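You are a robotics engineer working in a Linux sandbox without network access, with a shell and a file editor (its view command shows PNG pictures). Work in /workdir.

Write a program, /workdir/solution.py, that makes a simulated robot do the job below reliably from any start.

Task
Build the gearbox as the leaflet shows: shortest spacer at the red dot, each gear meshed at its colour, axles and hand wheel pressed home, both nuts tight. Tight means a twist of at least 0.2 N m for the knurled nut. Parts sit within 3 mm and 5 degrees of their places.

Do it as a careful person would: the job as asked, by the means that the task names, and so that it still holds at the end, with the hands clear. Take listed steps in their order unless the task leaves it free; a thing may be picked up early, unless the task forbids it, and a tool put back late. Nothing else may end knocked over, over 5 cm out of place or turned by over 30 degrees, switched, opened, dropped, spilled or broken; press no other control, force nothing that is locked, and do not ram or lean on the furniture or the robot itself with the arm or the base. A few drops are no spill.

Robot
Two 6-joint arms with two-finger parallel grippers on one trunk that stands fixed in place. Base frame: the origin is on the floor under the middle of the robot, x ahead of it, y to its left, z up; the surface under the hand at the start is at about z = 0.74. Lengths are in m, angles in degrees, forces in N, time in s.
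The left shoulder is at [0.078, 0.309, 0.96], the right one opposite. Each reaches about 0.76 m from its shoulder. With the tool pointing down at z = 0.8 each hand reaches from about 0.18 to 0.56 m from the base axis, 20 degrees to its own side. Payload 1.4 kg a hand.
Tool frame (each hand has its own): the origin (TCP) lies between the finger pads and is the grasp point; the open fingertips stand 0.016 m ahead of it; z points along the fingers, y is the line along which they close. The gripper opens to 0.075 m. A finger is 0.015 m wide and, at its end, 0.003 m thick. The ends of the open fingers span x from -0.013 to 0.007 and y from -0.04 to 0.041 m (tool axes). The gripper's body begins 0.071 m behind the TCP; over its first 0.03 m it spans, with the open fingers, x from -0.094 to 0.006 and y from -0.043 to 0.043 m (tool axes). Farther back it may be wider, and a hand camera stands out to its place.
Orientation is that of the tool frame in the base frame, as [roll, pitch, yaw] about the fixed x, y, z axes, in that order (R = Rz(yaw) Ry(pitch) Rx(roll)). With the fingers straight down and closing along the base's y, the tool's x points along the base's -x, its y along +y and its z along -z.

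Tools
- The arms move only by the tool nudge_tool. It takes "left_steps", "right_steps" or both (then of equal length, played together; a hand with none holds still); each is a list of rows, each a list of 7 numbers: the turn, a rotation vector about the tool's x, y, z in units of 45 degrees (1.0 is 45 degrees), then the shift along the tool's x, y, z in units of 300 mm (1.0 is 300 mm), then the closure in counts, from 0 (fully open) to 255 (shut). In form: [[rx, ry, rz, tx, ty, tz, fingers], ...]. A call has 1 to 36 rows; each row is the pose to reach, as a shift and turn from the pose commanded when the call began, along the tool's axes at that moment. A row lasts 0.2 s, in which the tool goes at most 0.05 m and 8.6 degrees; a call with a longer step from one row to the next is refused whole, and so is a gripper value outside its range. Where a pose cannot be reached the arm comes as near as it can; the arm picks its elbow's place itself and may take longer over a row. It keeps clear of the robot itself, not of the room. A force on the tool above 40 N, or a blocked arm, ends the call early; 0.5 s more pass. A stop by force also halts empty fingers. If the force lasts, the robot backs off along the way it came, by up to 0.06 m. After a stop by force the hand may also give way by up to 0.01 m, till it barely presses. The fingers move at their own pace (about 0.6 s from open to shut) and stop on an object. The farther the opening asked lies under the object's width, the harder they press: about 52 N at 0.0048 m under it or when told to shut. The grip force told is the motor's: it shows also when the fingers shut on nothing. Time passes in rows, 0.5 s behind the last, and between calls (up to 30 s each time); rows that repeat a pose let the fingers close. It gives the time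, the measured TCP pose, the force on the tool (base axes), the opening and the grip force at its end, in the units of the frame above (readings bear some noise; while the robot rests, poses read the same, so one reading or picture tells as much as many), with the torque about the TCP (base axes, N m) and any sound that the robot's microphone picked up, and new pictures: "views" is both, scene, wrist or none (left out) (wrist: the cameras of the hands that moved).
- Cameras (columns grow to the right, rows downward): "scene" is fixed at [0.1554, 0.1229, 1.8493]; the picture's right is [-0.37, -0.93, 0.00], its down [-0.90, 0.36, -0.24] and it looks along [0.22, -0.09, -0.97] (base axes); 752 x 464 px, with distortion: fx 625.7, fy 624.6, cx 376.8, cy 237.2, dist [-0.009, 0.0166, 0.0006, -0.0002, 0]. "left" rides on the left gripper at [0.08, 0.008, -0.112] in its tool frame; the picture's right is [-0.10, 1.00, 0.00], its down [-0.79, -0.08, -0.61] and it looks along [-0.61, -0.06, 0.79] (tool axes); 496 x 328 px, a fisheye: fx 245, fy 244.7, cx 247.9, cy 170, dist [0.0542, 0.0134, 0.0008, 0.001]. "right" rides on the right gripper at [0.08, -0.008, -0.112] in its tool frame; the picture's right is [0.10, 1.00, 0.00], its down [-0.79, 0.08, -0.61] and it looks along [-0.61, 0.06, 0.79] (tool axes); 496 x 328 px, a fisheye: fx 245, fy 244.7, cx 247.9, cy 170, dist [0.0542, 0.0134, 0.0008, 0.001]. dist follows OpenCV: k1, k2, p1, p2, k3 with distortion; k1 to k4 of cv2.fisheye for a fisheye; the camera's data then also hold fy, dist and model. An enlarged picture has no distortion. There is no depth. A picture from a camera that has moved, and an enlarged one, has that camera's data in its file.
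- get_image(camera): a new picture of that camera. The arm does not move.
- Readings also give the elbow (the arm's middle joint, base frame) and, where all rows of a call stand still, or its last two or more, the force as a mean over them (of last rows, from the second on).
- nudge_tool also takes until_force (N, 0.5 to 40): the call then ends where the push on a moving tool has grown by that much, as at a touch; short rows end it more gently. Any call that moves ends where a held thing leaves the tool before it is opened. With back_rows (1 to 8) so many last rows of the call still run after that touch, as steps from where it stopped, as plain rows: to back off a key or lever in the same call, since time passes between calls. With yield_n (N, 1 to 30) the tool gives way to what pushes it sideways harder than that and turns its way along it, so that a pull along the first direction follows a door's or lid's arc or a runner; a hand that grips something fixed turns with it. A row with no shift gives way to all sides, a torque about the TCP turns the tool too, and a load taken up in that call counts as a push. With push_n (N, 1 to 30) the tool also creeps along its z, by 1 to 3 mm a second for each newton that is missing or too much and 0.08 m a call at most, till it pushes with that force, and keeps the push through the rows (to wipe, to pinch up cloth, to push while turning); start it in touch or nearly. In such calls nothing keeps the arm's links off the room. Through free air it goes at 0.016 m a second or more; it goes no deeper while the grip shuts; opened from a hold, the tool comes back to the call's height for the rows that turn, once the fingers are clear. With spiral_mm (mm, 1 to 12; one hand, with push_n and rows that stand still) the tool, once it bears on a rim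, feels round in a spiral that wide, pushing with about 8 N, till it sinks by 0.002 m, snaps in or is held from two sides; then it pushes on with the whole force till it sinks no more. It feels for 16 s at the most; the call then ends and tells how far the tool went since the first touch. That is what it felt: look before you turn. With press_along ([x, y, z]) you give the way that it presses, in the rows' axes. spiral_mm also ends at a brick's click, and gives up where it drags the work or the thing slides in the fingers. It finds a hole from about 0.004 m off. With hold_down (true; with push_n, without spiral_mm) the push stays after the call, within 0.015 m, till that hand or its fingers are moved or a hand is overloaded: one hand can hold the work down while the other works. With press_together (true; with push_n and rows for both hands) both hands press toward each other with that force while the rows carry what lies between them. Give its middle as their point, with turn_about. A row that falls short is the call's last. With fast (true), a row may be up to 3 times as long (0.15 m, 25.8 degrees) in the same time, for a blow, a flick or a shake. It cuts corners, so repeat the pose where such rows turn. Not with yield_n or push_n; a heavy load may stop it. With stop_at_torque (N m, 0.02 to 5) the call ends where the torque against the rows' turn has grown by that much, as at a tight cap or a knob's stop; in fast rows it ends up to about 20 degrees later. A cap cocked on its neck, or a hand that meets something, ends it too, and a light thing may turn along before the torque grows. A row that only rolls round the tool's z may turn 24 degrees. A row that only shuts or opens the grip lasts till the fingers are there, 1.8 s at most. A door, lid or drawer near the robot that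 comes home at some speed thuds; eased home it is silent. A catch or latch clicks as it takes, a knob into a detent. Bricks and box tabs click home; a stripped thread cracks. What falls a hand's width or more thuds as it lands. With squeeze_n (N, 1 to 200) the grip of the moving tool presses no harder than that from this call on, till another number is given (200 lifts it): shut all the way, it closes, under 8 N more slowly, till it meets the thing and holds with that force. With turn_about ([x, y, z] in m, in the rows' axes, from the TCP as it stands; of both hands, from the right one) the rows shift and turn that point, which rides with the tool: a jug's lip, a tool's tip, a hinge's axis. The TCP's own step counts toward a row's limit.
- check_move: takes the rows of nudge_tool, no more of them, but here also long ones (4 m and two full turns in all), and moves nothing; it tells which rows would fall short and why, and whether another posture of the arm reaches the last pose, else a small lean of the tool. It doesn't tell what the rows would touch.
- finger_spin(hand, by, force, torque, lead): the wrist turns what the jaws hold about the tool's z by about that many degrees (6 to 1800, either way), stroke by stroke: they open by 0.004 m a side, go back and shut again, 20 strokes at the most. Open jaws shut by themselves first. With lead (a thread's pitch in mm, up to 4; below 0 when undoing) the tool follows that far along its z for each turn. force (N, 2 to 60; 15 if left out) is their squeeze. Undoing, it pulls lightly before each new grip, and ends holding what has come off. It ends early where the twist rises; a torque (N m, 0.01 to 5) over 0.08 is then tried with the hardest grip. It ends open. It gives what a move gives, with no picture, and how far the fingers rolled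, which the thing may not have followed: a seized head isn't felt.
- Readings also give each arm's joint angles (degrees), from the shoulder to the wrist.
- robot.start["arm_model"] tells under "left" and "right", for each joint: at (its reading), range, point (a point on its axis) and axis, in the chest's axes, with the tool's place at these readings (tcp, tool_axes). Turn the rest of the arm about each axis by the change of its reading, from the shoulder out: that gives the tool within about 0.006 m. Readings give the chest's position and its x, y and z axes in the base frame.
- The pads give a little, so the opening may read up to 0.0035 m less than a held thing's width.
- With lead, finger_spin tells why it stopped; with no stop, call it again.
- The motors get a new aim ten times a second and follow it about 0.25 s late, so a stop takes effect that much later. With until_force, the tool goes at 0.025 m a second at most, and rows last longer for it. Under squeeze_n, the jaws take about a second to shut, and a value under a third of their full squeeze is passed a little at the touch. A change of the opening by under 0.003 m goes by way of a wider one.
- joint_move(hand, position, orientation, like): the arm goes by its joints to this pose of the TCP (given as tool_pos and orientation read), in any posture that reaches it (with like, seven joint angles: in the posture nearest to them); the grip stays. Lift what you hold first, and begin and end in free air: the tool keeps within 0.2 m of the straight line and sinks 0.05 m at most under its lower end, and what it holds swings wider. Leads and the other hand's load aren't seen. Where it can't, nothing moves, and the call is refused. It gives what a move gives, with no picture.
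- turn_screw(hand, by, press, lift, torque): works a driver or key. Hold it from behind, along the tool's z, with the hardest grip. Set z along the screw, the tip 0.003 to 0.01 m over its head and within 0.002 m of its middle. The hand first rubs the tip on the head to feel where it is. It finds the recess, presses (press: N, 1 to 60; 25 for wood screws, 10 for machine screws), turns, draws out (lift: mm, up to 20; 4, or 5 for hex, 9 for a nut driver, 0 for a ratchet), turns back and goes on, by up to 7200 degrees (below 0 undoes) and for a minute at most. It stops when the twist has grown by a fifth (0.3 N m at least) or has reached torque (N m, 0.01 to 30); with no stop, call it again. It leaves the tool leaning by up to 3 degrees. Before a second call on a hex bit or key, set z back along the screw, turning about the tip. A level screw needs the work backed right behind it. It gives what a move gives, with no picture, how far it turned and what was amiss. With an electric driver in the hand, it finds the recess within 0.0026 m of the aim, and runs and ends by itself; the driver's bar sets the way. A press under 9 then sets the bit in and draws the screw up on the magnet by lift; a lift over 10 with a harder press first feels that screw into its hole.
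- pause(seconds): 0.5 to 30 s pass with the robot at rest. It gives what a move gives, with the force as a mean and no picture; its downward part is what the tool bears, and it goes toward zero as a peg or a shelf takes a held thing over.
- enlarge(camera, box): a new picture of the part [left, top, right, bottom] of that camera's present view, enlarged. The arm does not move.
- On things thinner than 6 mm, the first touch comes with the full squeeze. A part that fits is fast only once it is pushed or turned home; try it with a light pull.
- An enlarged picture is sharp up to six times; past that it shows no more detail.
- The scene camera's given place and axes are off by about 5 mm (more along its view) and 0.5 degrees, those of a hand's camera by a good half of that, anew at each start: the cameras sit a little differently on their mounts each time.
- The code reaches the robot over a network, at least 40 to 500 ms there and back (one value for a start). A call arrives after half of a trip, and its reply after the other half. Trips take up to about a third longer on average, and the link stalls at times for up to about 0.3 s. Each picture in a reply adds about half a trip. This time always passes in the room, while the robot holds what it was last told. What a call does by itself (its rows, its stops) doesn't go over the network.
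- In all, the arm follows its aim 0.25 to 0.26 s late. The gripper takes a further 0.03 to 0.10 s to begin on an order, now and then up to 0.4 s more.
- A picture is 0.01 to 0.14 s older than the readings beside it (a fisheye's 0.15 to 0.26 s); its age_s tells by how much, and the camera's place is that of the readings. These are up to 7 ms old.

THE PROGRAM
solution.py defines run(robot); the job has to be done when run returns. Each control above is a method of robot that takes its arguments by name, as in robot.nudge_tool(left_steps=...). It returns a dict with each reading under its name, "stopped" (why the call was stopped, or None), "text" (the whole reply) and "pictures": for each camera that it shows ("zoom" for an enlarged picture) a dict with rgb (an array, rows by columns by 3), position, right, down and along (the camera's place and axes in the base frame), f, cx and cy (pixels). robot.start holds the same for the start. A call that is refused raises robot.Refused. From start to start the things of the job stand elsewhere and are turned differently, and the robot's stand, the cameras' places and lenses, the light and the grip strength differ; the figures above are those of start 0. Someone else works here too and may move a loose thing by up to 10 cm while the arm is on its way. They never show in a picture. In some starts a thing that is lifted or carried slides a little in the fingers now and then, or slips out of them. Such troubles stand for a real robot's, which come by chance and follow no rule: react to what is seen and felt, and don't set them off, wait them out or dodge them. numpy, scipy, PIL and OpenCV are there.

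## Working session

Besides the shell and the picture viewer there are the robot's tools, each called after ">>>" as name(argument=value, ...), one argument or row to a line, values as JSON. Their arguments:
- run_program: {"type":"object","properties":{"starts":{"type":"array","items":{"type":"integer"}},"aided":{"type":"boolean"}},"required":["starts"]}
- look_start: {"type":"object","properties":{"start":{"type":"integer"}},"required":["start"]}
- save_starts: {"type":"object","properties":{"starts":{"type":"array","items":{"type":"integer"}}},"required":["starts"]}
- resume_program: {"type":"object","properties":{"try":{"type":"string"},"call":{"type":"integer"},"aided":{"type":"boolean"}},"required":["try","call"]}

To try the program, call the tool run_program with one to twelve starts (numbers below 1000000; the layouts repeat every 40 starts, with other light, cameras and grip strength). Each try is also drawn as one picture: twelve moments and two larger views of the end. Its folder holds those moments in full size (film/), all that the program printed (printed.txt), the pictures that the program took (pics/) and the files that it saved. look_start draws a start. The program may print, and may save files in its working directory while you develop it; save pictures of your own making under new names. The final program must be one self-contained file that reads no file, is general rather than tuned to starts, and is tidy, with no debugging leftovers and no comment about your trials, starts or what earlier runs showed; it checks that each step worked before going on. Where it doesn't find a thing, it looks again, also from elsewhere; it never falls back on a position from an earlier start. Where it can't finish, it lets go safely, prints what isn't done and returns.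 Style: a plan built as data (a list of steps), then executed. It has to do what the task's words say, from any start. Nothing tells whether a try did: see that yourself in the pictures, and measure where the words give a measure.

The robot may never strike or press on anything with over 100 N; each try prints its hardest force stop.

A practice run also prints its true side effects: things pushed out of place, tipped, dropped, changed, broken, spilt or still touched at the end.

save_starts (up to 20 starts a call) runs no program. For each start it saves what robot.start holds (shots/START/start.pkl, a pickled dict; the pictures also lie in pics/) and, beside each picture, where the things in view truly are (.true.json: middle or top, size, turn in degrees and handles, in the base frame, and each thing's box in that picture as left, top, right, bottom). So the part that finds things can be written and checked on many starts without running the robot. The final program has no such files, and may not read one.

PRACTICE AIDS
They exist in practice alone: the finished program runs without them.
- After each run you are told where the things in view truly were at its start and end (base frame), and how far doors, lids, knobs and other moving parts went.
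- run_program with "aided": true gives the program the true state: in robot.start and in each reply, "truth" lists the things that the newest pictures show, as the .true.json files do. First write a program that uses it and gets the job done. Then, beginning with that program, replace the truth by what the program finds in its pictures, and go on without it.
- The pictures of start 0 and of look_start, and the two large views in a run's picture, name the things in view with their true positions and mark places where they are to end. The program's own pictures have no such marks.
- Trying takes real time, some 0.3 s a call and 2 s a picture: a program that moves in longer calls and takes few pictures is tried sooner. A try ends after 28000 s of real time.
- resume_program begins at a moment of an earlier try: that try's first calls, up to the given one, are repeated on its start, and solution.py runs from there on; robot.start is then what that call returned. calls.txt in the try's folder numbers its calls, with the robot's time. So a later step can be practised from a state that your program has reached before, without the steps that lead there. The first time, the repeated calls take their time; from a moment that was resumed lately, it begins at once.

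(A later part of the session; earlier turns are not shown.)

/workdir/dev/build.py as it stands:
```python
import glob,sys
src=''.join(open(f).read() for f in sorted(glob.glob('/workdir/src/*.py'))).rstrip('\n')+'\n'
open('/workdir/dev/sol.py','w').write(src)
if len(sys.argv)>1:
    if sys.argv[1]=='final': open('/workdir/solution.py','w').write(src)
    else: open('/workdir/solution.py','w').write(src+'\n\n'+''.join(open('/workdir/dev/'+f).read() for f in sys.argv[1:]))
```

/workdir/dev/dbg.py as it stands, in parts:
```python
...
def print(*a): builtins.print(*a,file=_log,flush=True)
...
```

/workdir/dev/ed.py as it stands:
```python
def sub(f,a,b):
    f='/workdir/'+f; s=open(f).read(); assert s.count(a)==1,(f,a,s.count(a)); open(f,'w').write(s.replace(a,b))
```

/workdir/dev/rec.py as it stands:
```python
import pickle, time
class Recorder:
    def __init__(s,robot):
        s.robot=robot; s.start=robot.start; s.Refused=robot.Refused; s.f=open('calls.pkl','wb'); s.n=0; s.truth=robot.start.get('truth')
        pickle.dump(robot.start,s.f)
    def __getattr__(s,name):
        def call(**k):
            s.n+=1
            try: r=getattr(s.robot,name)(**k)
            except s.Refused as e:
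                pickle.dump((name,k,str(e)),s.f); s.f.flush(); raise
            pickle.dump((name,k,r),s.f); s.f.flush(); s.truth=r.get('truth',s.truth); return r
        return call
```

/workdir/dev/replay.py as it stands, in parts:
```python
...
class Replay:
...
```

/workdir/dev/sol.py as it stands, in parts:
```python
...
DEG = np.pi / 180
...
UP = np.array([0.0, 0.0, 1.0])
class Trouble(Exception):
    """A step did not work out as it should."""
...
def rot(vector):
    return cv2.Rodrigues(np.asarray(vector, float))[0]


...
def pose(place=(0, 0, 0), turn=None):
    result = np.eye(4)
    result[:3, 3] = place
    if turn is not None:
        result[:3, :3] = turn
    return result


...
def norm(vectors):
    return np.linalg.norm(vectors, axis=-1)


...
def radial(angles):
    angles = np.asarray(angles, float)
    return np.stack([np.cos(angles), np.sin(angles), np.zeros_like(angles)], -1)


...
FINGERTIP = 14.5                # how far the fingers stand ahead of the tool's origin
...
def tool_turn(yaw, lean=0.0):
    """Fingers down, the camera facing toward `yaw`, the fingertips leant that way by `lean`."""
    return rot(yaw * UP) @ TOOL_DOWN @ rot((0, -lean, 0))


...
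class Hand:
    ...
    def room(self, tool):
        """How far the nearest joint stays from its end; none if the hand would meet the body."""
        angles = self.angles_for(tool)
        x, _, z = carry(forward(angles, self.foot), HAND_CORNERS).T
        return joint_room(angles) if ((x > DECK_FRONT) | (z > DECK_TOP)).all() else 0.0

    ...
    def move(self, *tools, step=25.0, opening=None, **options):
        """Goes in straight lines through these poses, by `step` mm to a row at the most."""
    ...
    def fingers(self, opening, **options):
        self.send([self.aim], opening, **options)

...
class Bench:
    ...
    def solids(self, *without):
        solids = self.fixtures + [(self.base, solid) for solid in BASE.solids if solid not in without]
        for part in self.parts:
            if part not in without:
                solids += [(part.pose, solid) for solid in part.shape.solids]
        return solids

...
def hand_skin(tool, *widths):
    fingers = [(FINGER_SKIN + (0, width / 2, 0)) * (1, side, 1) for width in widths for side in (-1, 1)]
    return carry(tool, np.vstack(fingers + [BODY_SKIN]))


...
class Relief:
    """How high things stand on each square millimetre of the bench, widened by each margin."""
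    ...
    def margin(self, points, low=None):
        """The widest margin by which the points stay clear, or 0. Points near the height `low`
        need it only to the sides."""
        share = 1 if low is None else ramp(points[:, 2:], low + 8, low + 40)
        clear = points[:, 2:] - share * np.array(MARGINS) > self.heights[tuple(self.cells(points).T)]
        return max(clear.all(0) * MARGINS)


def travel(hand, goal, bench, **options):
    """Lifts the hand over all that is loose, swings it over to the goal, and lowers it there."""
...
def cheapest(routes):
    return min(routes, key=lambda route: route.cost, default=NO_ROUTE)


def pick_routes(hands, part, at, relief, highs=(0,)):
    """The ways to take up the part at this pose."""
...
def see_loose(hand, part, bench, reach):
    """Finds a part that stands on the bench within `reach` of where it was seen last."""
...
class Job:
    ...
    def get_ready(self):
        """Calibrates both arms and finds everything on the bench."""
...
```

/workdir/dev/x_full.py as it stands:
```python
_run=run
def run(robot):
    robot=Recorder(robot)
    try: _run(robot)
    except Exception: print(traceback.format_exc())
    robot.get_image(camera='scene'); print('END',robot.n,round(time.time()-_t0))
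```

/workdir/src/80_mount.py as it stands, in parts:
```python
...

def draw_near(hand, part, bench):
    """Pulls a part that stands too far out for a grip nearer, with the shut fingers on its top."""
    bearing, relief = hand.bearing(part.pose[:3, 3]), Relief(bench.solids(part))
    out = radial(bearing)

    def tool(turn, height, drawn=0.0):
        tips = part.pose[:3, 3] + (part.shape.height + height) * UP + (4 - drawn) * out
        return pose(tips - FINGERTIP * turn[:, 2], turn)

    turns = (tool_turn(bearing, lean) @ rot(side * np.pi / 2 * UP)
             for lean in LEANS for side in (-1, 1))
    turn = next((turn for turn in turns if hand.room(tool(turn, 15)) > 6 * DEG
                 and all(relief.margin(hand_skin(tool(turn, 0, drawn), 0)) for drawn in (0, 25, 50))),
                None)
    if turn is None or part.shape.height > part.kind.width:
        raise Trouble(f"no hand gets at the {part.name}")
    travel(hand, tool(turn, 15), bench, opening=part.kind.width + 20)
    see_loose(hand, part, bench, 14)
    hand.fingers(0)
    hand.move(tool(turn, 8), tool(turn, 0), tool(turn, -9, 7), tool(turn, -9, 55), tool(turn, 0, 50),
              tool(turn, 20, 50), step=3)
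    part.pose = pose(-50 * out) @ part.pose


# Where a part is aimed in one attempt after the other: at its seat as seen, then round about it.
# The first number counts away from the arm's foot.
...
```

```bash
cd /workdir && export OMP_NUM_THREADS=1; cat > /tmp/e.py <<'E'
import re
s=open('/workdir/src/80_mount.py').read()
a=s.index('def draw_near'); b=s.index('# Where a part is aimed in one attempt')
s=s[:a]+'''def draw_near(hand, part, bench):
    """Hooks the shut fingers over a low part that stands too far out for a grip, and pulls it in."""
    bearing, relief = hand.bearing(part.pose[:3, 3]), Relief(bench.solids(part))
    out = radial(bearing)

    def path(turn):
        rim = part.pose[:3, 3] + part.shape.height * UP + part.kind.width / 2 * out
        return [pose(rim + beyond * out + over * UP - turn @ (-3, 0, FINGERTIP), turn) for beyond, over
                in ((-10, 15), (6, 6), (6, 0), (2, -6), (-12, -6), (-28, -6), (-22, 4), (-22, 20))]

    def is_free(turn):
        return all(hand.room(tool) > DEG and relief.margin(hand_skin(tool, 0)) for tool in path(turn))

    turn = next(filter(is_free, (tool_turn(bearing, lean) @ rot(side * np.pi / 2 * UP)
                                 for lean in np.arange(20, 60) * DEG for side in (-1, 1))), None)
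    if turn is None or part.shape.height > part.kind.width:
        raise Trouble(f"no hand gets at the {part.name}")
    travel(hand, path(turn)[0], bench, opening=part.kind.width + 20)
    see_loose(hand, part, bench, 14)
    hand.fingers(0)
    hand.move(*path(turn), step=3)
    part.pose = pose(-38 * out) @ part.pose


'''+s[b:]
open('/workdir/src/80_mount.py','w').write(s)
E
python3 /tmp/e.py; python3 dev/build.py; ls state/ | head -50; cat dev/fake.py; cat dev/replay.py
```

```text
0.pkl
1.pkl
10.pkl
2.pkl
3.pkl
4.pkl
5.pkl
6.pkl
7.pkl
9.pkl
b0.pkl
b1.pkl
b10.pkl
b2.pkl
b3.pkl
b4.pkl
b5.pkl
b6.pkl
b7.pkl
b9.pkl
cases_026_start0.pkl
cases_026_start1.pkl
cases_026_start10.pkl
cases_026_start11.pkl
cases_026_start2.pkl
cases_026_start3.pkl
cases_026_start4.pkl
cases_026_start5.pkl
cases_026_start6.pkl
cases_026_start7.pkl
cases_026_start8.pkl
cases_026_start9.pkl
cases_B026_start0.pkl
cases_B026_start1.pkl
cases_B026_start10.pkl
cases_B026_start11.pkl
cases_B026_start2.pkl
cases_B026_start4.pkl
cases_B026_start5.pkl
cases_B026_start7.pkl
ga_026_start1.pkl
ga_026_start4.pkl
gb_026_start1.pkl
gb_026_start10.pkl
gb_026_start2.pkl
gb_026_start4.pkl
gb_026_start6.pkl
gc_026_start10.pkl
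gc_026_start6.pkl
looks_026_start0.pkl
"""logic smoke test: recorded calibration+survey, then perfect kinematics and vision"""
import sys; sys.path.insert(0,'/workdir/dev')
import sol, replay, time
from sol import *
class Fake(replay.Replay):
    live=False; calls=0
    def __getattr__(s,name):
        if not s.live: return super().__getattr__(name)
        def call(**k):
            s.calls+=1
            h=next(h for h in job.hands if h.name==k.get('camera') or h.name+'_steps' in k)
            if name!='nudge_tool':
                c=h.read@h.read_mount; d=dict(h.lens,position=c[:3,3]/1000,right=c[:3,0],down=c[:3,1],along=c[:3,2])
                return dict(pictures={h.name:d,'zoom':d})
            rows=np.array(k[h.name+'_steps']); r=rows[-1]; p=h.aim@twist(np.r_[r[3:6]*300,r[:3]*45*DEG])
            d=np.diff(np.vstack([np.zeros(7),rows]),axis=0); assert norm(d[:,3:6]).max()*300<50 and norm(d[:,:3]).max()*45<8.6*1.6,d
            w=75*(1-r[6]/255); w=w if w>1 else job.route.part.kind.width-1.5; stop=None
            if 'stop_at_torque' in k:
                s.strokes+=1
                if s.strokes>16: p=h.read; stop='torque'
            return {'text':'','stopped':stop,h.name+'_tool_pos':p[:3,3]/1000,h.name+'_orientation':Rotation.from_matrix(p[:3,:3]).as_euler('xyz',degrees=True),h.name+'_grip_width':w/1000,h.name+'_ft_force':[0,0,0]}
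        return call
for d in sys.argv[1:]:
    R=Fake(d); job=Job(R); t=time.time(); keep=sol.fit,sol.locate
    job.get_ready(); print(d,R.n,len(job.bench.parts),'%.0fs'%(time.time()-t)); R.live=True
    sol.fit=lambda p,sh,at,*a,**k:Fit(at,1,None); sol.locate=sol.fit
    for step in PLAN:
        R.strokes=0; job.attempt(step); print(step.part[:6],R.calls,job.route.hand.name[0],round(job.route.lean/DEG),end='; ',flush=True)
    job.leave(); print('%.0fs'%(time.time()-t)); sol.fit,sol.locate=keep
import pickle, numpy as np
np.set_printoptions(precision=2,suppress=True,linewidth=200)
def load(d):
    f=open(f'/workdir/runs/{d}/calls.pkl','rb'); st=pickle.load(f); C=[]
    while True:
        try: C.append(pickle.load(f))
        except Exception: break
    return st,C
class End(BaseException): pass
class Replay:
    class Refused(Exception): pass
    def __init__(s,d): s.start,s.C=load(d); s.n=0; s.truth=s.start.get('truth')
    def __getattr__(s,name):
        def call(**k):
            if s.n>=len(s.C): raise End('end')
            n,kk,r=s.C[s.n]
            if n!=name: raise End(f'diverged at {s.n}: {name} vs {n}')
            s.n+=1
            if isinstance(r,str): raise s.Refused(r)
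            s.truth=r.get('truth',s.truth)
            return r
        return call
```

```bash
cd /workdir && export OMP_NUM_THREADS=1; cat > /tmp/t2.py <<'E'
import sys,pickle; sys.path.insert(0,'/workdir/dev')
import sol,replay
from sol import *
for d in ('028_start7','028_start47'):
    R=replay.Replay(d); job=Job(R); job.get_ready(); bench=job.bench; hand=job.hands[1]
    part=max((p for p in bench.parts if p.name=='nut'),key=lambda p:p.pose[0,3])
    bearing, relief = hand.bearing(part.pose[:3, 3]), Relief(bench.solids(part)); out=radial(bearing)
    def path(turn):
        rim = part.pose[:3, 3] + part.shape.height * UP + part.kind.width / 2 * out
        return [pose(rim + beyond * out + over * UP - turn @ (-3, 0, FINGERTIP), turn) for beyond, over
                in ((-10, 15), (6, 6), (6, 0), (2, -6), (-12, -6), (-28, -6), (-22, 4), (-22, 20))]
    print(d,norm((part.pose[:3,3]-hand.foot)[:2]))
    for lean in range(48,60,1):
        for side in (-1,1):
            P=path(tool_turn(bearing, lean*DEG) @ rot(side * np.pi / 2 * UP))
            print(lean,side,[round(hand.room(t)/DEG) for t in P],[int(relief.margin(hand_skin(t,0))) for t in P],round(min(hand_skin(t,0)[:,2].min() for t in P),1))
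    for dd in (15,20,25,30,35,40):
        at=pose(-dd*out)@part.pose; r=cheapest(pick_routes(job.hands,part,at,relief)); print(dd,r.cost,r.lean and r.lean/DEG)
E
python3 /tmp/t2.py
```

```text
028_start7 696.9198303965816
48 -1 [4, -12, -13, -8, 5, 16, 12, 13] [12, 12, 7, 4, 4, 4, 12, 12] 744.9
48 1 [4, -13, -14, -9, 5, 15, 12, 13] [12, 12, 7, 4, 4, 4, 12, 12] 744.9
49 -1 [7, -9, -9, -5, 7, 17, 14, 15] [12, 12, 7, 4, 4, 4, 12, 12] 744.9
49 1 [6, -9, -10, -5, 7, 17, 14, 14] [12, 12, 7, 4, 4, 4, 12, 12] 744.9
50 -1 [9, -5, -6, -2, 9, 19, 16, 16] [12, 12, 7, 4, 4, 4, 12, 12] 744.9
50 1 [8, -6, -6, -3, 9, 18, 15, 16] [12, 12, 7, 4, 4, 4, 12, 12] 744.9
51 -1 [10, -3, -3, 0, 11, 20, 17, 18] [12, 12, 7, 4, 4, 4, 12, 12] 744.8
51 1 [10, -3, -4, 0, 10, 20, 17, 17] [12, 12, 7, 4, 4, 4, 12, 12] 744.8
52 -1 [12, 0, -1, 2, 12, 21, 19, 19] [12, 12, 7, 4, 4, 4, 12, 12] 744.8
52 1 [12, -1, -1, 2, 12, 21, 18, 19] [12, 12, 7, 4, 4, 4, 12, 12] 744.8
53 -1 [14, 2, 1, 4, 14, 22, 20, 21] [12, 12, 7, 4, 4, 2, 12, 12] 744.8
53 1 [13, 1, 1, 4, 13, 22, 20, 20] [12, 12, 7, 4, 4, 4, 12, 12] 744.8
54 -1 [15, 4, 3, 6, 15, 24, 21, 22] [12, 12, 7, 4, 4, 1, 7, 12] 744.7
54 1 [15, 3, 3, 5, 15, 23, 21, 22] [12, 12, 7, 4, 4, 4, 12, 12] 744.7
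55 -1 [16, 5, 5, 7, 16, 25, 22, 23] [12, 12, 7, 4, 4, 1, 7, 12] 744.7
55 1 [16, 5, 5, 7, 16, 24, 22, 23] [12, 12, 7, 4, 4, 4, 12, 12] 744.7
56 -1 [18, 7, 6, 9, 17, 26, 23, 24] [12, 12, 7, 4, 4, 1, 7, 12] 744.7
56 1 [17, 7, 6, 8, 17, 24, 23, 24] [12, 12, 7, 4, 4, 4, 12, 12] 744.7
57 -1 [19, 8, 8, 10, 18, 27, 24, 25] [12, 12, 7, 4, 4, 0, 7, 12] 744.7
57 1 [18, 8, 8, 10, 18, 24, 24, 24] [12, 12, 7, 4, 4, 4, 12, 12] 744.7
58 -1 [20, 10, 9, 11, 19, 27, 25, 26] [12, 12, 7, 2, 2, 0, 7, 12] 743.4
58 1 [20, 9, 9, 11, 19, 24, 24, 24] [12, 12, 7, 2, 2, 2, 12, 12] 743.4
59 -1 [21, 11, 10, 12, 20, 28, 26, 27] [12, 12, 7, 1, 1, 0, 4, 12] 741.8
59 1 [21, 11, 10, 12, 20, 24, 24, 24] [12, 12, 7, 1, 1, 1, 7, 12] 741.8
15 inf None
20 inf None
25 2.8677744022294136 50.0
30 2.631000879127133 50.0
35 2.413771524165588 50.0
40 2.2172504761360483 50.0
028_start47 697.3700595809946
48 -1 [4, -13, -14, -8, 5, 15, 12, 13] [12, 12, 7, 4, 4, 4, 12, 12] 744.9
48 1 [4, -14, -14, -9, 4, 15, 12, 12] [12, 12, 7, 4, 4, 4, 12, 12] 744.9
49 -1 [6, -9, -10, -5, 7, 17, 14, 14] [12, 12, 7, 4, 4, 4, 12, 12] 744.9
49 1 [6, -10, -10, -6, 7, 17, 14, 14] [12, 12, 7, 4, 4, 4, 12, 12] 744.9
50 -1 [8, -6, -6, -3, 9, 18, 15, 16] [12, 12, 7, 4, 4, 4, 12, 12] 744.9
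50 1 [8, -6, -7, -3, 8, 18, 15, 16] [12, 12, 7, 4, 4, 4, 12, 12] 744.9
51 -1 [10, -3, -4, 0, 10, 20, 17, 18] [12, 12, 7, 4, 4, 4, 12, 12] 744.8
51 1 [10, -4, -4, -1, 10, 20, 17, 17] [12, 12, 7, 4, 4, 4, 12, 12] 744.8
52 -1 [12, -1, -1, 2, 12, 21, 18, 19] [12, 12, 7, 4, 4, 4, 12, 12] 744.8
52 1 [11, -1, -2, 1, 12, 21, 18, 19] [12, 12, 7, 4, 4, 4, 12, 12] 744.8
53 -1 [13, 1, 1, 4, 13, 22, 20, 20] [12, 12, 7, 4, 4, 2, 12, 12] 744.8
53 1 [13, 1, 1, 3, 13, 22, 19, 20] [12, 12, 7, 4, 4, 4, 12, 12] 744.8
54 -1 [15, 3, 3, 5, 15, 23, 21, 22] [12, 12, 7, 4, 4, 0, 7, 12] 744.7
54 1 [14, 3, 3, 5, 14, 23, 21, 21] [12, 12, 7, 4, 4, 4, 12, 12] 744.7
55 -1 [16, 5, 5, 7, 16, 24, 22, 23] [12, 12, 7, 4, 4, 0, 7, 12] 744.7
55 1 [16, 5, 4, 7, 16, 24, 22, 23] [12, 12, 7, 4, 4, 4, 12, 12] 744.7
56 -1 [17, 7, 6, 8, 17, 25, 23, 24] [12, 12, 7, 4, 4, 0, 7, 12] 744.7
56 1 [17, 6, 6, 8, 17, 24, 23, 24] [12, 12, 7, 4, 4, 4, 12, 12] 744.7
57 -1 [19, 8, 8, 10, 18, 26, 24, 25] [12, 12, 7, 4, 4, 0, 4, 12] 744.7
57 1 [18, 8, 7, 9, 18, 24, 24, 24] [12, 12, 7, 4, 4, 4, 12, 12] 744.7
58 -1 [20, 9, 9, 11, 19, 27, 25, 26] [12, 12, 7, 2, 2, 0, 4, 12] 743.4
58 1 [19, 9, 9, 11, 19, 24, 24, 24] [12, 12, 7, 2, 2, 2, 12, 12] 743.4
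59 -1 [21, 11, 10, 12, 20, 28, 26, 27] [12, 12, 7, 1, 1, 0, 4, 12] 741.8
59 1 [20, 10, 10, 12, 20, 24, 24, 24] [12, 12, 7, 1, 1, 1, 7, 12] 741.8
15 inf None
20 inf None
25 2.6386853732505307 50.0
30 2.3997380544300126 50.0
35 2.180852650840347 50.0
40 2.237585168741809 50.0
```

```bash
cd /workdir && export OMP_NUM_THREADS=1; cat > /tmp/e.py <<'E'
import sys; sys.path.insert(0,'/workdir/dev')
from ed import sub
sub('80_mount.py','''    def is_free(turn):
        return all(hand.room(tool) > DEG and relief.margin(hand_skin(tool, 0)) for tool in path(turn))

    turn = next(filter(is_free, (tool_turn(bearing, lean) @ rot(side * np.pi / 2 * UP)
                                 for lean in np.arange(20, 60) * DEG for side in (-1, 1))), None)
    if turn is None or part.shape.height > part.kind.width:
''','''    def leeway(turn):
        return min(min(hand.room(tool) / DEG, relief.margin(hand_skin(tool, 0))) for tool in path(turn))

    turn = max((tool_turn(bearing, lean) @ rot(side * np.pi / 2 * UP)
                for lean in np.arange(20, 60) * DEG for side in (-1, 1)), key=leeway)
    if leeway(turn) <= 0 or part.shape.height > part.kind.width:
''')
E
cat dev/ed.py; python3 /tmp/e.py; python3 dev/build.py rec.py dbg.py x_full.py; df -h /workdir | tail -1
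```

```text
def sub(f,a,b):
    f='/workdir/'+f; s=open(f).read(); assert s.count(a)==1,(f,a,s.count(a)); open(f,'w').write(s.replace(a,b))
/dev/vda        252G  9.1G   73G  12% /
Traceback (most recent call last):
  File "/tmp/e.py", line 3, in <module>
    sub('80_mount.py','''    def is_free(turn):
    ~~~^^^^^^^^^^^^^^^^^^^^^^^^^^^^^^^^^^^^^^^^
            return all(hand.room(tool) > DEG and relief.margin(hand_skin(tool, 0)) for tool in path(turn))
            ^^^^^^^^^^^^^^^^^^^^^^^^^^^^^^^^^^^^^^^^^^^^^^^^^^^^^^^^^^^^^^^^^^^^^^^^^^^^^^^^^^^^^^^^^^^^^^
    ...<9 lines>...
        if leeway(turn) <= 0 or part.shape.height > part.kind.width:
        ^^^^^^^^^^^^^^^^^^^^^^^^^^^^^^^^^^^^^^^^^^^^^^^^^^^^^^^^^^^^
    ''')
    ^^^^
  File "/workdir/dev/ed.py", line 2, in sub
    f='/workdir/'+f; s=open(f).read(); assert s.count(a)==1,(f,a,s.count(a)); open(f,'w').write(s.replace(a,b))
                       ~~~~^^^
FileNotFoundError: [Errno 2] No such file or directory: '/workdir/80_mount.py'
```

```bash
cd /workdir && export OMP_NUM_THREADS=1; sed -i "s#sub('80_mount#sub('src/80_mount#" /tmp/e.py; python3 /tmp/e.py; python3 dev/build.py rec.py dbg.py x_full.py; python3 dev/fake.py 026_start3; python3 - <<'E'
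import sys; sys.path.insert(0,'/workdir/dev')
import sol,replay,time
from sol import *
R=replay.Replay('028_start7'); job=Job(R); job.get_ready(); bench=job.bench; hand=job.hands[1]
part=max((p for p in bench.parts if p.name=='nut'),key=lambda p:p.pose[0,3]); t=time.time()
try: draw_near(hand,part,bench)
except BaseException as e: print(repr(e))
print(R.n,time.time()-t)
E
```

```text
026_start3 98 18 30s
axle 27 l 20; axle 54 l 25; axle 81 l 25; axle 110 l 30; 12 mm  135 l 20; 24 mm  160 l 25; 36 mm  185 l 30; 48 mm  210 l 35; red ge 235 l 50; blue g 260 r 45; green  286 l 30; orange 310 r 30; pillar 337 l 20; pillar 363 r 35; bridge 386 l 40; nut 494 l 50; nut 604 r 45; hand w 630 r 30; 72s
105 0.9412860870361328
```

>>> run_program(
  starts=[12,16,18,19,44,50,11,14,7,42,43],
  aided=true,
)

```text
start 12: the program ran to its end; ended at 1046 s after 627 calls; force stops 0; side effects: none; picture: runs/029_start12/film.png
truly, at the start (base frame, m): gearbox base middle [0.379, -0.03, 0.792], turned 40.0 degrees; shortest spacer middle [0.406, 0.252, 0.75], turned -93.0 degrees; red gearbox gear middle [0.346, -0.287, 0.755], turned -90.0 degrees; short spacer middle [0.437, 0.382, 0.756], turned -32.0 degrees; blue gearbox gear middle [0.525, -0.488, 0.751], turned 127.0 degrees; long spacer middle [0.403, 0.198, 0.762], turned -93.0 degrees; green gearbox gear middle [0.266, -0.22, 0.751], turned 162.0 degrees; longest spacer middle [0.421, 0.31, 0.768], turned 21.0 degrees; orange gearbox gear middle [0.452, -0.335, 0.761], turned -90.0 degrees; gearbox pillar middle [0.36, -0.369, 0.775], turned 171.0 degrees; gearbox pillar middle [0.49, -0.265, 0.775], turned -76.0 degrees; gearbox bridge middle [0.323, 0.287, 0.759], turned -93.0 degrees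; steel axle middle [0.482, 0.359, 0.788], turned -93.0 degrees; steel axle middle [0.479, 0.304, 0.788], turned -93.0 degrees; steel axle middle [0.476, 0.249, 0.788], turned -93.0 degrees; steel axle middle [0.473, 0.194, 0.788], turned -93.0 degrees
truly, at the end (base frame, m): gearbox base middle [0.379, -0.03, 0.792], turned 40.0 degrees; shortest spacer middle [0.333, -0.069, 0.768], turned -42.0 degrees; red gearbox gear middle [0.332, -0.068, 0.785], turned -67.0 degrees; short spacer middle [0.363, -0.043, 0.774], turned -92.0 degrees; blue gearbox gear middle [0.363, -0.044, 0.797], turned 173.0 degrees; long spacer middle [0.394, -0.018, 0.78], turned -130.0 degrees; green gearbox gear middle [0.395, -0.018, 0.809], turned -107.0 degrees; longest spacer middle [0.425, 0.008, 0.786], turned -122.0 degrees; orange gearbox gear middle [0.425, 0.008, 0.827], turned -38.0 degrees; gearbox pillar middle [0.295, -0.099, 0.793], turned -139.0 degrees; gearbox pillar middle [0.462, 0.039, 0.793], turned -36.0 degrees; gearbox bridge middle [0.336, 0.178, 0.755], turned -39.0 degrees; steel axle middle [0.395, -0.018, 0.79], turned -143.0 degrees; steel axle middle [0.363, -0.043, 0.79], turned -133.0 degrees; steel axle middle [0.332, -0.069, 0.79], turned -133.0 degrees; knurled nut middle [0.37, -0.192, 0.75], turned 125.0 degrees

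start 16: the program ran to its end; ended at 1363 s after 756 calls; force stops 0; side effects: none; picture: runs/029_start16/film.png
truly, at the start (base frame, m): gearbox base middle [0.446, -0.005, 0.792], turned -18.0 degrees; shortest spacer middle [0.437, 0.234, 0.75], turned 91.0 degrees; red gearbox gear middle [0.396, -0.287, 0.755], turned -90.0 degrees; short spacer middle [0.401, 0.455, 0.752], turned -107.0 degrees; blue gearbox gear middle [0.432, -0.37, 0.755], turned -120.0 degrees; long spacer middle [0.461, 0.178, 0.762], turned 146.0 degrees; green gearbox gear middle [0.396, -0.207, 0.755], turned -90.0 degrees; longest spacer middle [0.471, 0.269, 0.768], turned -91.0 degrees; orange gearbox gear middle [0.471, -0.282, 0.761], turned -90.0 degrees; gearbox pillar middle [0.471, -0.475, 0.771], turned -134.0 degrees; gearbox pillar middle [0.529, -0.354, 0.775], turned -75.0 degrees; gearbox bridge middle [0.385, 0.246, 0.759], turned -91.0 degrees; steel axle middle [0.542, 0.322, 0.788], turned -91.0 degrees; steel axle middle [0.541, 0.267, 0.788], turned -91.0 degrees; steel axle middle [0.54, 0.212, 0.788], turned -91.0 degrees; steel axle middle [0.538, 0.157, 0.788], turned -91.0 degrees
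truly, at the end (base frame, m): gearbox base middle [0.443, -0.012, 0.792], turned -22.0 degrees; shortest spacer middle [0.387, 0.011, 0.768], turned 38.0 degrees; red gearbox gear middle [0.387, 0.012, 0.785], turned -130.0 degrees; short spacer middle [0.424, -0.004, 0.774], turned -70.0 degrees; blue gearbox gear middle [0.424, -0.004, 0.797], turned -119.0 degrees; long spacer middle [0.462, -0.019, 0.78], turned 79.0 degrees; green gearbox gear middle [0.461, -0.019, 0.809], turned -72.0 degrees; longest spacer middle [0.499, -0.035, 0.786], turned -136.0 degrees; orange gearbox gear middle [0.5, -0.035, 0.827], turned -67.0 degrees; gearbox pillar middle [0.343, 0.03, 0.793], turned -67.0 degrees; gearbox pillar middle [0.542, -0.052, 0.793], turned -70.0 degrees; gearbox bridge middle [0.443, -0.012, 0.827], turned -22.0 degrees; steel axle middle [0.424, -0.004, 0.79], turned -136.0 degrees; steel axle middle [0.499, -0.035, 0.79], turned -126.0 degrees; steel axle middle [0.387, 0.011, 0.79], turned -126.0 degrees; steel axle middle [0.461, -0.019, 0.79], turned -116.0 degrees

start 18: the program ran to its end; ended at 1033 s after 616 calls; force stops 0; side effects: none; picture: runs/029_start18/film.png
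truly, at the start (base frame, m): gearbox base middle [0.41, 0.046, 0.792], turned -81.0 degrees; shortest spacer middle [0.408, 0.3, 0.75], turned 124.0 degrees; red gearbox gear middle [0.339, -0.231, 0.755], turned 85.0 degrees; short spacer middle [0.496, 0.512, 0.752], turned -45.0 degrees; blue gearbox gear middle [0.421, -0.317, 0.755], turned -90.0 degrees; long spacer middle [0.409, 0.24, 0.762], turned 137.0 degrees; green gearbox gear middle [0.346, -0.157, 0.755], turned -90.0 degrees; longest spacer middle [0.419, 0.351, 0.768], turned -50.0 degrees; orange gearbox gear middle [0.421, -0.232, 0.761], turned -90.0 degrees; gearbox pillar middle [0.504, -0.296, 0.775], turned -177.0 degrees; gearbox pillar middle [0.503, 0.07, 0.771], turned -156.0 degrees; gearbox bridge middle [0.348, 0.321, 0.759], turned -88.0 degrees; steel axle middle [0.499, 0.407, 0.788], turned -88.0 degrees; steel axle middle [0.501, 0.352, 0.788], turned -88.0 degrees; steel axle middle [0.504, 0.297, 0.788], turned -88.0 degrees; steel axle middle [0.506, 0.242, 0.788], turned -88.0 degrees
truly, at the end (base frame, m): gearbox base middle [0.41, 0.046, 0.792], turned -81.0 degrees; red gearbox gear middle [0.401, 0.106, 0.785], turned 167.0 degrees; short spacer middle [0.408, 0.066, 0.774], turned -152.0 degrees; blue gearbox gear middle [0.407, 0.066, 0.797], turned -7.0 degrees; long spacer middle [0.414, 0.026, 0.78], turned 157.0 degrees; green gearbox gear middle [0.414, 0.027, 0.809], turned -61.0 degrees; longest spacer middle [0.42, -0.013, 0.786], turned -124.0 degrees; orange gearbox gear middle [0.42, -0.014, 0.827], turned -167.0 degrees; gearbox pillar middle [0.393, 0.152, 0.793], turned -133.0 degrees; gearbox pillar middle [0.54, 0.052, 0.75], turned -118.0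 degrees; gearbox bridge middle [0.348, 0.321, 0.759], turned -88.0 degrees; steel axle middle [0.407, 0.066, 0.79], turned -118.0 degrees; steel axle middle [0.414, 0.026, 0.79], turned -108.0 degrees; steel axle middle [0.401, 0.106, 0.79], turned -97.0 degrees; knurled nut middle [0.426, -0.152, 0.75], turned -90.0 degrees; knurled nut middle [0.476, -0.152, 0.75], turned 54.0 degrees

start 19: the program ran to its end; ended at 1506 s after 770 calls; force stops 0; side effects: none; picture: runs/029_start19/film.png
truly, at the start (base frame, m): gearbox base middle [0.395, 0.043, 0.792], turned -170.0 degrees; shortest spacer middle [0.421, 0.341, 0.75], turned 117.0 degrees; red gearbox gear middle [0.335, -0.261, 0.755], turned 72.0 degrees; short spacer middle [0.413, 0.425, 0.756], turned -9.0 degrees; blue gearbox gear middle [0.421, -0.317, 0.755], turned -90.0 degrees; long spacer middle [0.446, 0.247, 0.762], turned 77.0 degrees; green gearbox gear middle [0.346, -0.157, 0.755], turned -90.0 degrees; longest spacer middle [0.42, 0.38, 0.768], turned 135.0 degrees; orange gearbox gear middle [0.421, -0.232, 0.761], turned -90.0 degrees; gearbox pillar middle [0.277, -0.067, 0.771], turned -84.0 degrees; gearbox pillar middle [0.676, -0.225, 0.771], turned 82.0 degrees; gearbox bridge middle [0.317, 0.371, 0.759], turned -94.0 degrees; steel axle middle [0.477, 0.44, 0.788], turned -94.0 degrees; steel axle middle [0.473, 0.385, 0.788], turned -94.0 degrees; steel axle middle [0.469, 0.33, 0.788], turned -94.0 degrees; steel axle middle [0.465, 0.275, 0.788], turned -94.0 degrees
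truly, at the end (base frame, m): gearbox base middle [0.396, 0.044, 0.792], turned -170.0 degrees; red gearbox gear middle [0.455, 0.054, 0.785], turned 68.0 degrees; short spacer middle [0.416, 0.048, 0.774], turned -128.0 degrees; blue gearbox gear middle [0.416, 0.047, 0.797], turned -41.0 degrees; long spacer middle [0.376, 0.04, 0.78], turned 48.0 degrees; green gearbox gear middle [0.376, 0.04, 0.809], turned 19.0 degrees; longest spacer middle [0.336, 0.034, 0.786], turned 75.0 degrees; orange gearbox gear middle [0.336, 0.034, 0.827], turned -8.0 degrees; gearbox pillar middle [0.502, 0.062, 0.793], turned -55.0 degrees; gearbox pillar middle [0.289, 0.025, 0.793], turned 84.0 degrees; gearbox bridge middle [0.396, 0.044, 0.827], turned -170.0 degrees; steel axle middle [0.336, 0.034, 0.79], turned -154.0 degrees; steel axle middle [0.376, 0.04, 0.79], turned -144.0 degrees; steel axle middle [0.455, 0.054, 0.79], turned -134.0 degrees; steel axle middle [0.415, 0.047, 0.79], turned -124.0 degrees; knurled nut middle [0.502, 0.062, 0.836], turned -29.0 degrees

start 44: the program ran to its end; ended at 1479 s after 726 calls; force stops 0; side effects: none; picture: runs/029_start44/film.png
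truly, at the start (base frame, m): gearbox base middle [0.488, 0.106, 0.792], turned -87.0 degrees; shortest spacer middle [0.495, 0.373, 0.75], turned -35.0 degrees; red gearbox gear middle [0.401, -0.212, 0.755], turned 87.0 degrees; short spacer middle [0.493, 0.508, 0.756], turned -87.0 degrees; blue gearbox gear middle [0.487, -0.285, 0.755], turned -88.0 degrees; long spacer middle [0.432, 0.343, 0.762], turned -64.0 degrees; green gearbox gear middle [0.406, -0.128, 0.755], turned -88.0 degrees; longest spacer middle [0.426, 0.424, 0.768], turned -162.0 degrees; orange gearbox gear middle [0.514, -0.185, 0.761], turned 117.0 degrees; gearbox pillar middle [0.371, 0.014, 0.771], turned 114.0 degrees; gearbox pillar middle [0.403, -0.31, 0.775], turned 104.0 degrees; gearbox bridge middle [0.376, 0.404, 0.759], turned -87.0 degrees; steel axle middle [0.527, 0.492, 0.788], turned -87.0 degrees; steel axle middle [0.53, 0.438, 0.788], turned -87.0 degrees; steel axle middle [0.533, 0.383, 0.788], turned -87.0 degrees; steel axle middle [0.535, 0.328, 0.788], turned -87.0 degrees
truly, at the end (base frame, m): gearbox base middle [0.486, 0.106, 0.792], turned -88.0 degrees; shortest spacer middle [0.484, 0.166, 0.768], turned -136.0 degrees; red gearbox gear middle [0.484, 0.166, 0.785], turned 125.0 degrees; short spacer middle [0.485, 0.126, 0.774], turned -177.0 degrees; blue gearbox gear middle [0.485, 0.126, 0.797], turned -38.0 degrees; long spacer middle [0.487, 0.085, 0.78], turned -72.0 degrees; green gearbox gear middle [0.487, 0.085, 0.809], turned -58.0 degrees; longest spacer middle [0.488, 0.045, 0.786], turned 117.0 degrees; orange gearbox gear middle [0.488, 0.044, 0.827], turned 144.0 degrees; gearbox pillar middle [0.482, 0.214, 0.793], turned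 63.0 degrees; gearbox pillar middle [0.49, -0.002, 0.793], turned 173.0 degrees; gearbox bridge middle [0.486, 0.105, 0.827], turned -88.0 degrees; steel axle middle [0.485, 0.126, 0.79], turned -128.0 degrees; steel axle middle [0.488, 0.045, 0.79], turned -127.0 degrees; steel axle middle [0.484, 0.166, 0.79], turned -117.0 degrees; steel axle middle [0.487, 0.086, 0.79], turned -118.0 degrees

start 50: the program ran to its end; ended at 1355 s after 720 calls; force stops 0; side effects: none; picture: runs/029_start50/film.png
truly, at the start (base frame, m): gearbox base middle [0.372, 0.056, 0.792], turned -55.0 degrees; shortest spacer middle [0.366, 0.293, 0.75], turned -66.0 degrees; red gearbox gear middle [0.324, -0.286, 0.755], turned -154.0 degrees; short spacer middle [0.367, 0.526, 0.752], turned -79.0 degrees; blue gearbox gear middle [0.447, -0.427, 0.751], turned 53.0 degrees; long spacer middle [0.407, 0.256, 0.762], turned -90.0 degrees; green gearbox gear middle [0.341, -0.14, 0.755], turned -92.0 degrees; longest spacer middle [0.417, 0.356, 0.768], turned 4.0 degrees; orange gearbox gear middle [0.413, -0.218, 0.761], turned -92.0 degrees; gearbox pillar middle [0.401, -0.277, 0.775], turned 94.0 degrees; gearbox pillar middle [0.664, -0.255, 0.771], turned 68.0 degrees; gearbox bridge middle [0.322, 0.341, 0.759], turned -90.0 degrees; steel axle middle [0.477, 0.421, 0.788], turned -90.0 degrees; steel axle middle [0.477, 0.366, 0.788], turned -90.0 degrees; steel axle middle [0.477, 0.311, 0.788], turned -90.0 degrees; steel axle middle [0.477, 0.256, 0.788], turned -90.0 degrees
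truly, at the end (base frame, m): gearbox base middle [0.371, 0.055, 0.792], turned -56.0 degrees; shortest spacer middle [0.337, 0.104, 0.768], turned -128.0 degrees; red gearbox gear middle [0.337, 0.105, 0.785], turned -64.0 degrees; short spacer middle [0.359, 0.071, 0.774], turned 112.0 degrees; blue gearbox gear middle [0.36, 0.071, 0.797], turned 179.0 degrees; long spacer middle [0.382, 0.038, 0.78], turned -38.0 degrees; green gearbox gear middle [0.382, 0.038, 0.809], turned -158.0 degrees; longest spacer middle [0.405, 0.004, 0.786], turned -117.0 degrees; orange gearbox gear middle [0.404, 0.005, 0.827], turned -154.0 degrees; gearbox pillar middle [0.31, 0.144, 0.793], turned 151.0 degrees; gearbox pillar middle [0.431, -0.035, 0.793], turned 158.0 degrees; gearbox bridge middle [0.371, 0.054, 0.827], turned -56.0 degrees; steel axle middle [0.382, 0.038, 0.79], turned -151.0 degrees; steel axle middle [0.337, 0.105, 0.79], turned -141.0 degrees; steel axle middle [0.359, 0.071, 0.79], turned -131.0 degrees; steel axle middle [0.404, 0.005, 0.79], turned -121.0 degrees

start 11: the program ran to its end; ended at 1466 s after 784 calls; force stops 0; side effects: none; picture: runs/029_start11/film.png
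truly, at the start (base frame, m): gearbox base middle [0.484, 0.079, 0.792], turned 12.0 degrees; shortest spacer middle [0.428, 0.297, 0.75], turned -102.0 degrees; red gearbox gear middle [0.395, -0.277, 0.755], turned -90.0 degrees; short spacer middle [0.448, 0.447, 0.756], turned 37.0 degrees; blue gearbox gear middle [0.47, -0.357, 0.755], turned -90.0 degrees; long spacer middle [0.467, 0.268, 0.762], turned 157.0 degrees; green gearbox gear middle [0.4, -0.062, 0.751], turned 175.0 degrees; longest spacer middle [0.431, 0.356, 0.768], turned 141.0 degrees; orange gearbox gear middle [0.47, -0.272, 0.761], turned -90.0 degrees; gearbox pillar middle [0.601, -0.061, 0.771], turned -127.0 degrees; gearbox pillar middle [0.368, -0.204, 0.775], turned 61.0 degrees; gearbox bridge middle [0.38, 0.369, 0.759], turned -98.0 degrees; steel axle middle [0.544, 0.428, 0.788], turned -98.0 degrees; steel axle middle [0.536, 0.373, 0.788], turned -98.0 degrees; steel axle middle [0.529, 0.319, 0.788], turned -98.0 degrees; steel axle middle [0.522, 0.264, 0.788], turned -98.0 degrees
truly, at the end (base frame, m): gearbox base middle [0.485, 0.081, 0.792], turned 13.0 degrees; shortest spacer middle [0.426, 0.068, 0.768], turned 171.0 degrees; red gearbox gear middle [0.426, 0.069, 0.785], turned -71.0 degrees; short spacer middle [0.465, 0.077, 0.774], turned -82.0 degrees; blue gearbox gear middle [0.465, 0.077, 0.797], turned -55.0 degrees; long spacer middle [0.505, 0.086, 0.78], turned 107.0 degrees; green gearbox gear middle [0.505, 0.086, 0.809], turned -163.0 degrees; longest spacer middle [0.544, 0.095, 0.786], turned 112.0 degrees; orange gearbox gear middle [0.544, 0.096, 0.827], turned -53.0 degrees; gearbox pillar middle [0.59, 0.105, 0.793], turned -152.0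 degrees; gearbox pillar middle [0.379, 0.058, 0.793], turned -158.0 degrees; gearbox bridge middle [0.485, 0.081, 0.827], turned 13.0 degrees; steel axle middle [0.544, 0.096, 0.79], turned -127.0 degrees; steel axle middle [0.426, 0.068, 0.79], turned -136.0 degrees; steel axle middle [0.465, 0.077, 0.79], turned -117.0 degrees; steel axle middle [0.504, 0.086, 0.79], turned -107.0 degrees

start 14: the program ran to its end; ended at 1925 s after 1028 calls; force stops 0; side effects: none; picture: runs/029_start14/film.png
truly, at the start (base frame, m): gearbox base middle [0.536, 0.056, 0.792], turned -15.0 degrees; shortest spacer middle [0.494, 0.341, 0.75], turned -30.0 degrees; red gearbox gear middle [0.464, -0.258, 0.755], turned -91.0 degrees; short spacer middle [0.508, 0.442, 0.756], turned 14.0 degrees; blue gearbox gear middle [0.537, -0.34, 0.755], turned -91.0 degrees; long spacer middle [0.567, 0.29, 0.762], turned -19.0 degrees; green gearbox gear middle [0.393, -0.078, 0.751], turned -96.0 degrees; longest spacer middle [0.571, 0.412, 0.768], turned -39.0 degrees; orange gearbox gear middle [0.539, -0.255, 0.761], turned -91.0 degrees; gearbox pillar middle [0.379, -0.353, 0.771], turned -28.0 degrees; gearbox pillar middle [0.449, -0.169, 0.775], turned -153.0 degrees; gearbox bridge middle [0.45, 0.346, 0.759], turned -88.0 degrees; steel axle middle [0.602, 0.431, 0.788], turned -88.0 degrees; steel axle middle [0.604, 0.376, 0.788], turned -88.0 degrees; steel axle middle [0.605, 0.321, 0.788], turned -88.0 degrees; steel axle middle [0.607, 0.266, 0.788], turned -88.0 degrees
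truly, at the end (base frame, m): gearbox base middle [0.539, 0.061, 0.792], turned -13.0 degrees; red gearbox gear middle [0.48, 0.074, 0.785], turned -32.0 degrees; short spacer middle [0.519, 0.065, 0.774], turned 6.0 degrees; blue gearbox gear middle [0.519, 0.065, 0.797], turned -4.0 degrees; long spacer middle [0.558, 0.056, 0.78], turned -28.0 degrees; green gearbox gear middle [0.559, 0.056, 0.809], turned -80.0 degrees; longest spacer middle [0.598, 0.048, 0.786], turned -117.0 degrees; orange gearbox gear middle [0.599, 0.048, 0.827], turned -74.0 degrees; gearbox pillar middle [0.644, 0.037, 0.793], turned -6.0 degrees; gearbox pillar middle [0.434, 0.085, 0.793], turned -120.0 degrees; gearbox bridge middle [0.538, 0.06, 0.827], turned -13.0 degrees; steel axle middle [0.558, 0.057, 0.79], turned -116.0 degrees; steel axle middle [0.48, 0.074, 0.79], turned -116.0 degrees; steel axle middle [0.519, 0.065, 0.79], turned -107.0 degrees; knurled nut middle [0.433, 0.085, 0.836], turned -88.0 degrees; knurled nut middle [0.644, 0.037, 0.836], turned 73.0 degrees

start 7: the program ran to its end; ended at 1678 s after 886 calls; force stops 0; side effects: none; picture: runs/029_start7/film.png
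truly, at the start (base frame, m): gearbox base middle [0.424, 0.113, 0.792], turned 21.0 degrees; shortest spacer middle [0.485, 0.364, 0.75], turned -88.0 degrees; red gearbox gear middle [0.396, -0.137, 0.755], turned -90.0 degrees; short spacer middle [0.441, 0.471, 0.756], turned 91.0 degrees; blue gearbox gear middle [0.449, -0.309, 0.751], turned 112.0 degrees; long spacer middle [0.525, 0.334, 0.762], turned -21.0 degrees; green gearbox gear middle [0.396, -0.057, 0.755], turned -90.0 degrees; longest spacer middle [0.453, 0.403, 0.768], turned -38.0 degrees; orange gearbox gear middle [0.471, -0.132, 0.761], turned -90.0 degrees; gearbox pillar middle [0.586, 0.04, 0.771], turned 36.0 degrees; gearbox pillar middle [0.311, -0.092, 0.771], turned -48.0 degrees; gearbox bridge middle [0.399, 0.391, 0.759], turned -88.0 degrees; steel axle middle [0.552, 0.475, 0.788], turned -88.0 degrees; steel axle middle [0.553, 0.42, 0.788], turned -88.0 degrees; steel axle middle [0.555, 0.365, 0.788], turned -88.0 degrees; steel axle middle [0.556, 0.31, 0.788], turned -88.0 degrees
truly, at the end (base frame, m): gearbox base middle [0.423, 0.114, 0.792], turned 21.0 degrees; red gearbox gear middle [0.367, 0.093, 0.785], turned -116.0 degrees; short spacer middle [0.405, 0.108, 0.774], turned 11.0 degrees; blue gearbox gear middle [0.405, 0.108, 0.797], turned 146.0 degrees; long spacer middle [0.442, 0.122, 0.78], turned -130.0 degrees; green gearbox gear middle [0.442, 0.121, 0.809], turned -111.0 degrees; longest spacer middle [0.481, 0.135, 0.786], turned -160.0 degrees; orange gearbox gear middle [0.481, 0.135, 0.827], turned -41.0 degrees; gearbox pillar middle [0.525, 0.152, 0.793], turned 75.0 degrees; gearbox pillar middle [0.322, 0.077, 0.793], turned -92.0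 degrees; gearbox bridge middle [0.423, 0.114, 0.827], turned 21.0 degrees; steel axle middle [0.367, 0.093, 0.79], turned -148.0 degrees; steel axle middle [0.405, 0.107, 0.79], turned -138.0 degrees; steel axle middle [0.442, 0.121, 0.79], turned -129.0 degrees; knurled nut middle [0.322, 0.076, 0.836], turned -93.0 degrees; knurled nut middle [0.525, 0.152, 0.836], turned -136.0 degrees

start 42: the program ran to its end; ended at 1642 s after 892 calls; force stops 0; side effects: none; picture: runs/029_start42/film.png
truly, at the start (base frame, m): gearbox base middle [0.4, 0.042, 0.792], turned 117.0 degrees; shortest spacer middle [0.429, 0.305, 0.75], turned -95.0 degrees; red gearbox gear middle [0.346, -0.237, 0.755], turned -90.0 degrees; short spacer middle [0.409, 0.452, 0.756], turned 141.0 degrees; blue gearbox gear middle [0.376, -0.403, 0.751], turned 171.0 degrees; long spacer middle [0.39, 0.277, 0.762], turned 30.0 degrees; green gearbox gear middle [0.346, -0.157, 0.755], turned -90.0 degrees; longest spacer middle [0.475, 0.356, 0.768], turned -10.0 degrees; orange gearbox gear middle [0.454, -0.298, 0.761], turned 51.0 degrees; gearbox pillar middle [0.293, -0.427, 0.771], turned 140.0 degrees; gearbox pillar middle [0.55, 0.024, 0.771], turned 122.0 degrees; gearbox bridge middle [0.347, 0.343, 0.759], turned -95.0 degrees; steel axle middle [0.508, 0.409, 0.788], turned -95.0 degrees; steel axle middle [0.503, 0.354, 0.788], turned -95.0 degrees; steel axle middle [0.498, 0.299, 0.788], turned -95.0 degrees; steel axle middle [0.493, 0.244, 0.788], turned -95.0 degrees
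truly, at the end (base frame, m): gearbox base middle [0.4, 0.042, 0.792], turned 117.0 degrees; red gearbox gear middle [0.428, -0.012, 0.785], turned -163.0 degrees; blue gearbox gear middle [0.409, 0.024, 0.797], turned 134.0 degrees; long spacer middle [0.391, 0.059, 0.78], turned 40.0 degrees; green gearbox gear middle [0.391, 0.06, 0.809], turned -161.0 degrees; longest spacer middle [0.373, 0.096, 0.786], turned -22.0 degrees; orange gearbox gear middle [0.373, 0.096, 0.827], turned 94.0 degrees; gearbox pillar middle [0.449, -0.055, 0.793], turned -156.0 degrees; gearbox pillar middle [0.351, 0.138, 0.793], turned 112.0 degrees; gearbox bridge middle [0.4, 0.041, 0.827], turned 117.0 degrees; steel axle middle [0.391, 0.059, 0.79], turned -145.0 degrees; steel axle middle [0.428, -0.012, 0.79], turned -135.0 degrees; steel axle middle [0.409, 0.024, 0.79], turned -125.0 degrees; knurled nut middle [0.449, -0.055, 0.836], turned -86.0 degrees; knurled nut middle [0.351, 0.138, 0.836], turned -144.0 degrees; hand wheel middle [0.373, 0.096, 0.842], turned -1.0 degrees

start 43: the program ran to its end; ended at 1484 s after 733 calls; force stops 0; side effects: none; picture: runs/029_start43/film.png
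truly, at the start (base frame, m): gearbox base middle [0.543, 0.043, 0.792], turned -91.0 degrees; shortest spacer middle [0.487, 0.302, 0.75], turned -123.0 degrees; red gearbox gear middle [0.409, -0.256, 0.755], turned -87.0 degrees; short spacer middle [0.532, 0.404, 0.756], turned -158.0 degrees; blue gearbox gear middle [0.52, -0.342, 0.755], turned -174.0 degrees; long spacer middle [0.575, 0.195, 0.758], turned 94.0 degrees; green gearbox gear middle [0.429, -0.046, 0.751], turned 112.0 degrees; longest spacer middle [0.508, 0.373, 0.768], turned -160.0 degrees; orange gearbox gear middle [0.519, -0.262, 0.761], turned 18.0 degrees; gearbox pillar middle [0.37, 0.054, 0.771], turned 106.0 degrees; gearbox pillar middle [0.559, -0.194, 0.775], turned -157.0 degrees; gearbox bridge middle [0.435, 0.359, 0.759], turned -87.0 degrees; steel axle middle [0.585, 0.448, 0.788], turned -87.0 degrees; steel axle middle [0.588, 0.393, 0.788], turned -87.0 degrees; steel axle middle [0.592, 0.338, 0.788], turned -87.0 degrees; steel axle middle [0.595, 0.283, 0.788], turned -87.0 degrees
truly, at the end (base frame, m): gearbox base middle [0.536, 0.042, 0.792], turned -94.0 degrees; shortest spacer middle [0.54, 0.102, 0.768], turned -125.0 degrees; red gearbox gear middle [0.54, 0.102, 0.785], turned -25.0 degrees; short spacer middle [0.537, 0.062, 0.774], turned 151.0 degrees; blue gearbox gear middle [0.537, 0.062, 0.797], turned -164.0 degrees; long spacer middle [0.535, 0.021, 0.78], turned 122.0 degrees; green gearbox gear middle [0.535, 0.022, 0.809], turned 119.0 degrees; longest spacer middle [0.532, -0.018, 0.786], turned 176.0 degrees; orange gearbox gear middle [0.532, -0.017, 0.827], turned 21.0 degrees; gearbox pillar middle [0.544, 0.149, 0.793], turned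 123.0 degrees; gearbox pillar middle [0.528, -0.066, 0.793], turned -109.0 degrees; gearbox bridge middle [0.535, 0.042, 0.827], turned -94.0 degrees; steel axle middle [0.532, -0.018, 0.79], turned -129.0 degrees; steel axle middle [0.537, 0.062, 0.79], turned -119.0 degrees; steel axle middle [0.54, 0.102, 0.79], turned -109.0 degrees; steel axle middle [0.534, 0.022, 0.79], turned -109.0 degrees
```

```bash
cd /workdir && export OMP_NUM_THREADS=1; cat dev/sm.py; for s in 12 16 18 19 44 50 11 14 7 42 43; do echo "## $s"; python3 dev/sm.py 029_start$s 0.42; done 2>&1 | cut -c1-220
```

```text
import sys,glob,re
for d in sorted(glob.glob(f'/workdir/runs/{sys.argv[1]}_start*'),key=lambda d:int(d.split('start')[1])):
    L=open(d+'/log.txt').read().split('\n'); steps=[]; low=[]; cur=None
    for l in L:
        if l.startswith('== step'): steps.append(dict(c=int(l.split()[4]),t=float(l.split()[6]),taps=0,pick=[],st=0)); last=None
        elif not steps: continue
        if l.startswith('  TAP'): steps[-1]['taps']+=1
        if l.startswith(('Looking','Stopped','Trace','The hands')): low.append(f'{len(steps)-1}:'+l[:90])
        if ' stroke ' in l: steps[-1]['st']+=1
        m=re.search(r'pick .*\] (\w+) cost (\S+) lean (\d+)',l)
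        if m: steps[-1]['pick'].append(m[1][0]+m[3])
        m=re.match(r'\s+v(\d+) (.*?) (\d\.\d\d) \[',l)
        if cur and (not m or m[2]!=cur[2]):
            if float(cur[3])<float(sys.argv[2] if len(sys.argv)>2 else .55) and 'follow_b' not in cur[2]: low.append(f'{len(steps)-1}:v{cur[1]} {cur[2].replace("see_","")} {cur[3]}')
            cur=None
        if m and (not cur or float(m[3])>float(cur[3])): cur=m
    print(d.split('/')[-1],' '.join(f"{'+'.join(s['pick'])}:{s['taps']}"+(f"/{s['st']}" if s['st'] else '') for s in steps), L[-2])
    if low: print('    low',' | '.join(low))
## 12
## 16
## 18
## 19
## 44
## 50
## 11
## 14
## 7
## 42
## 43
```

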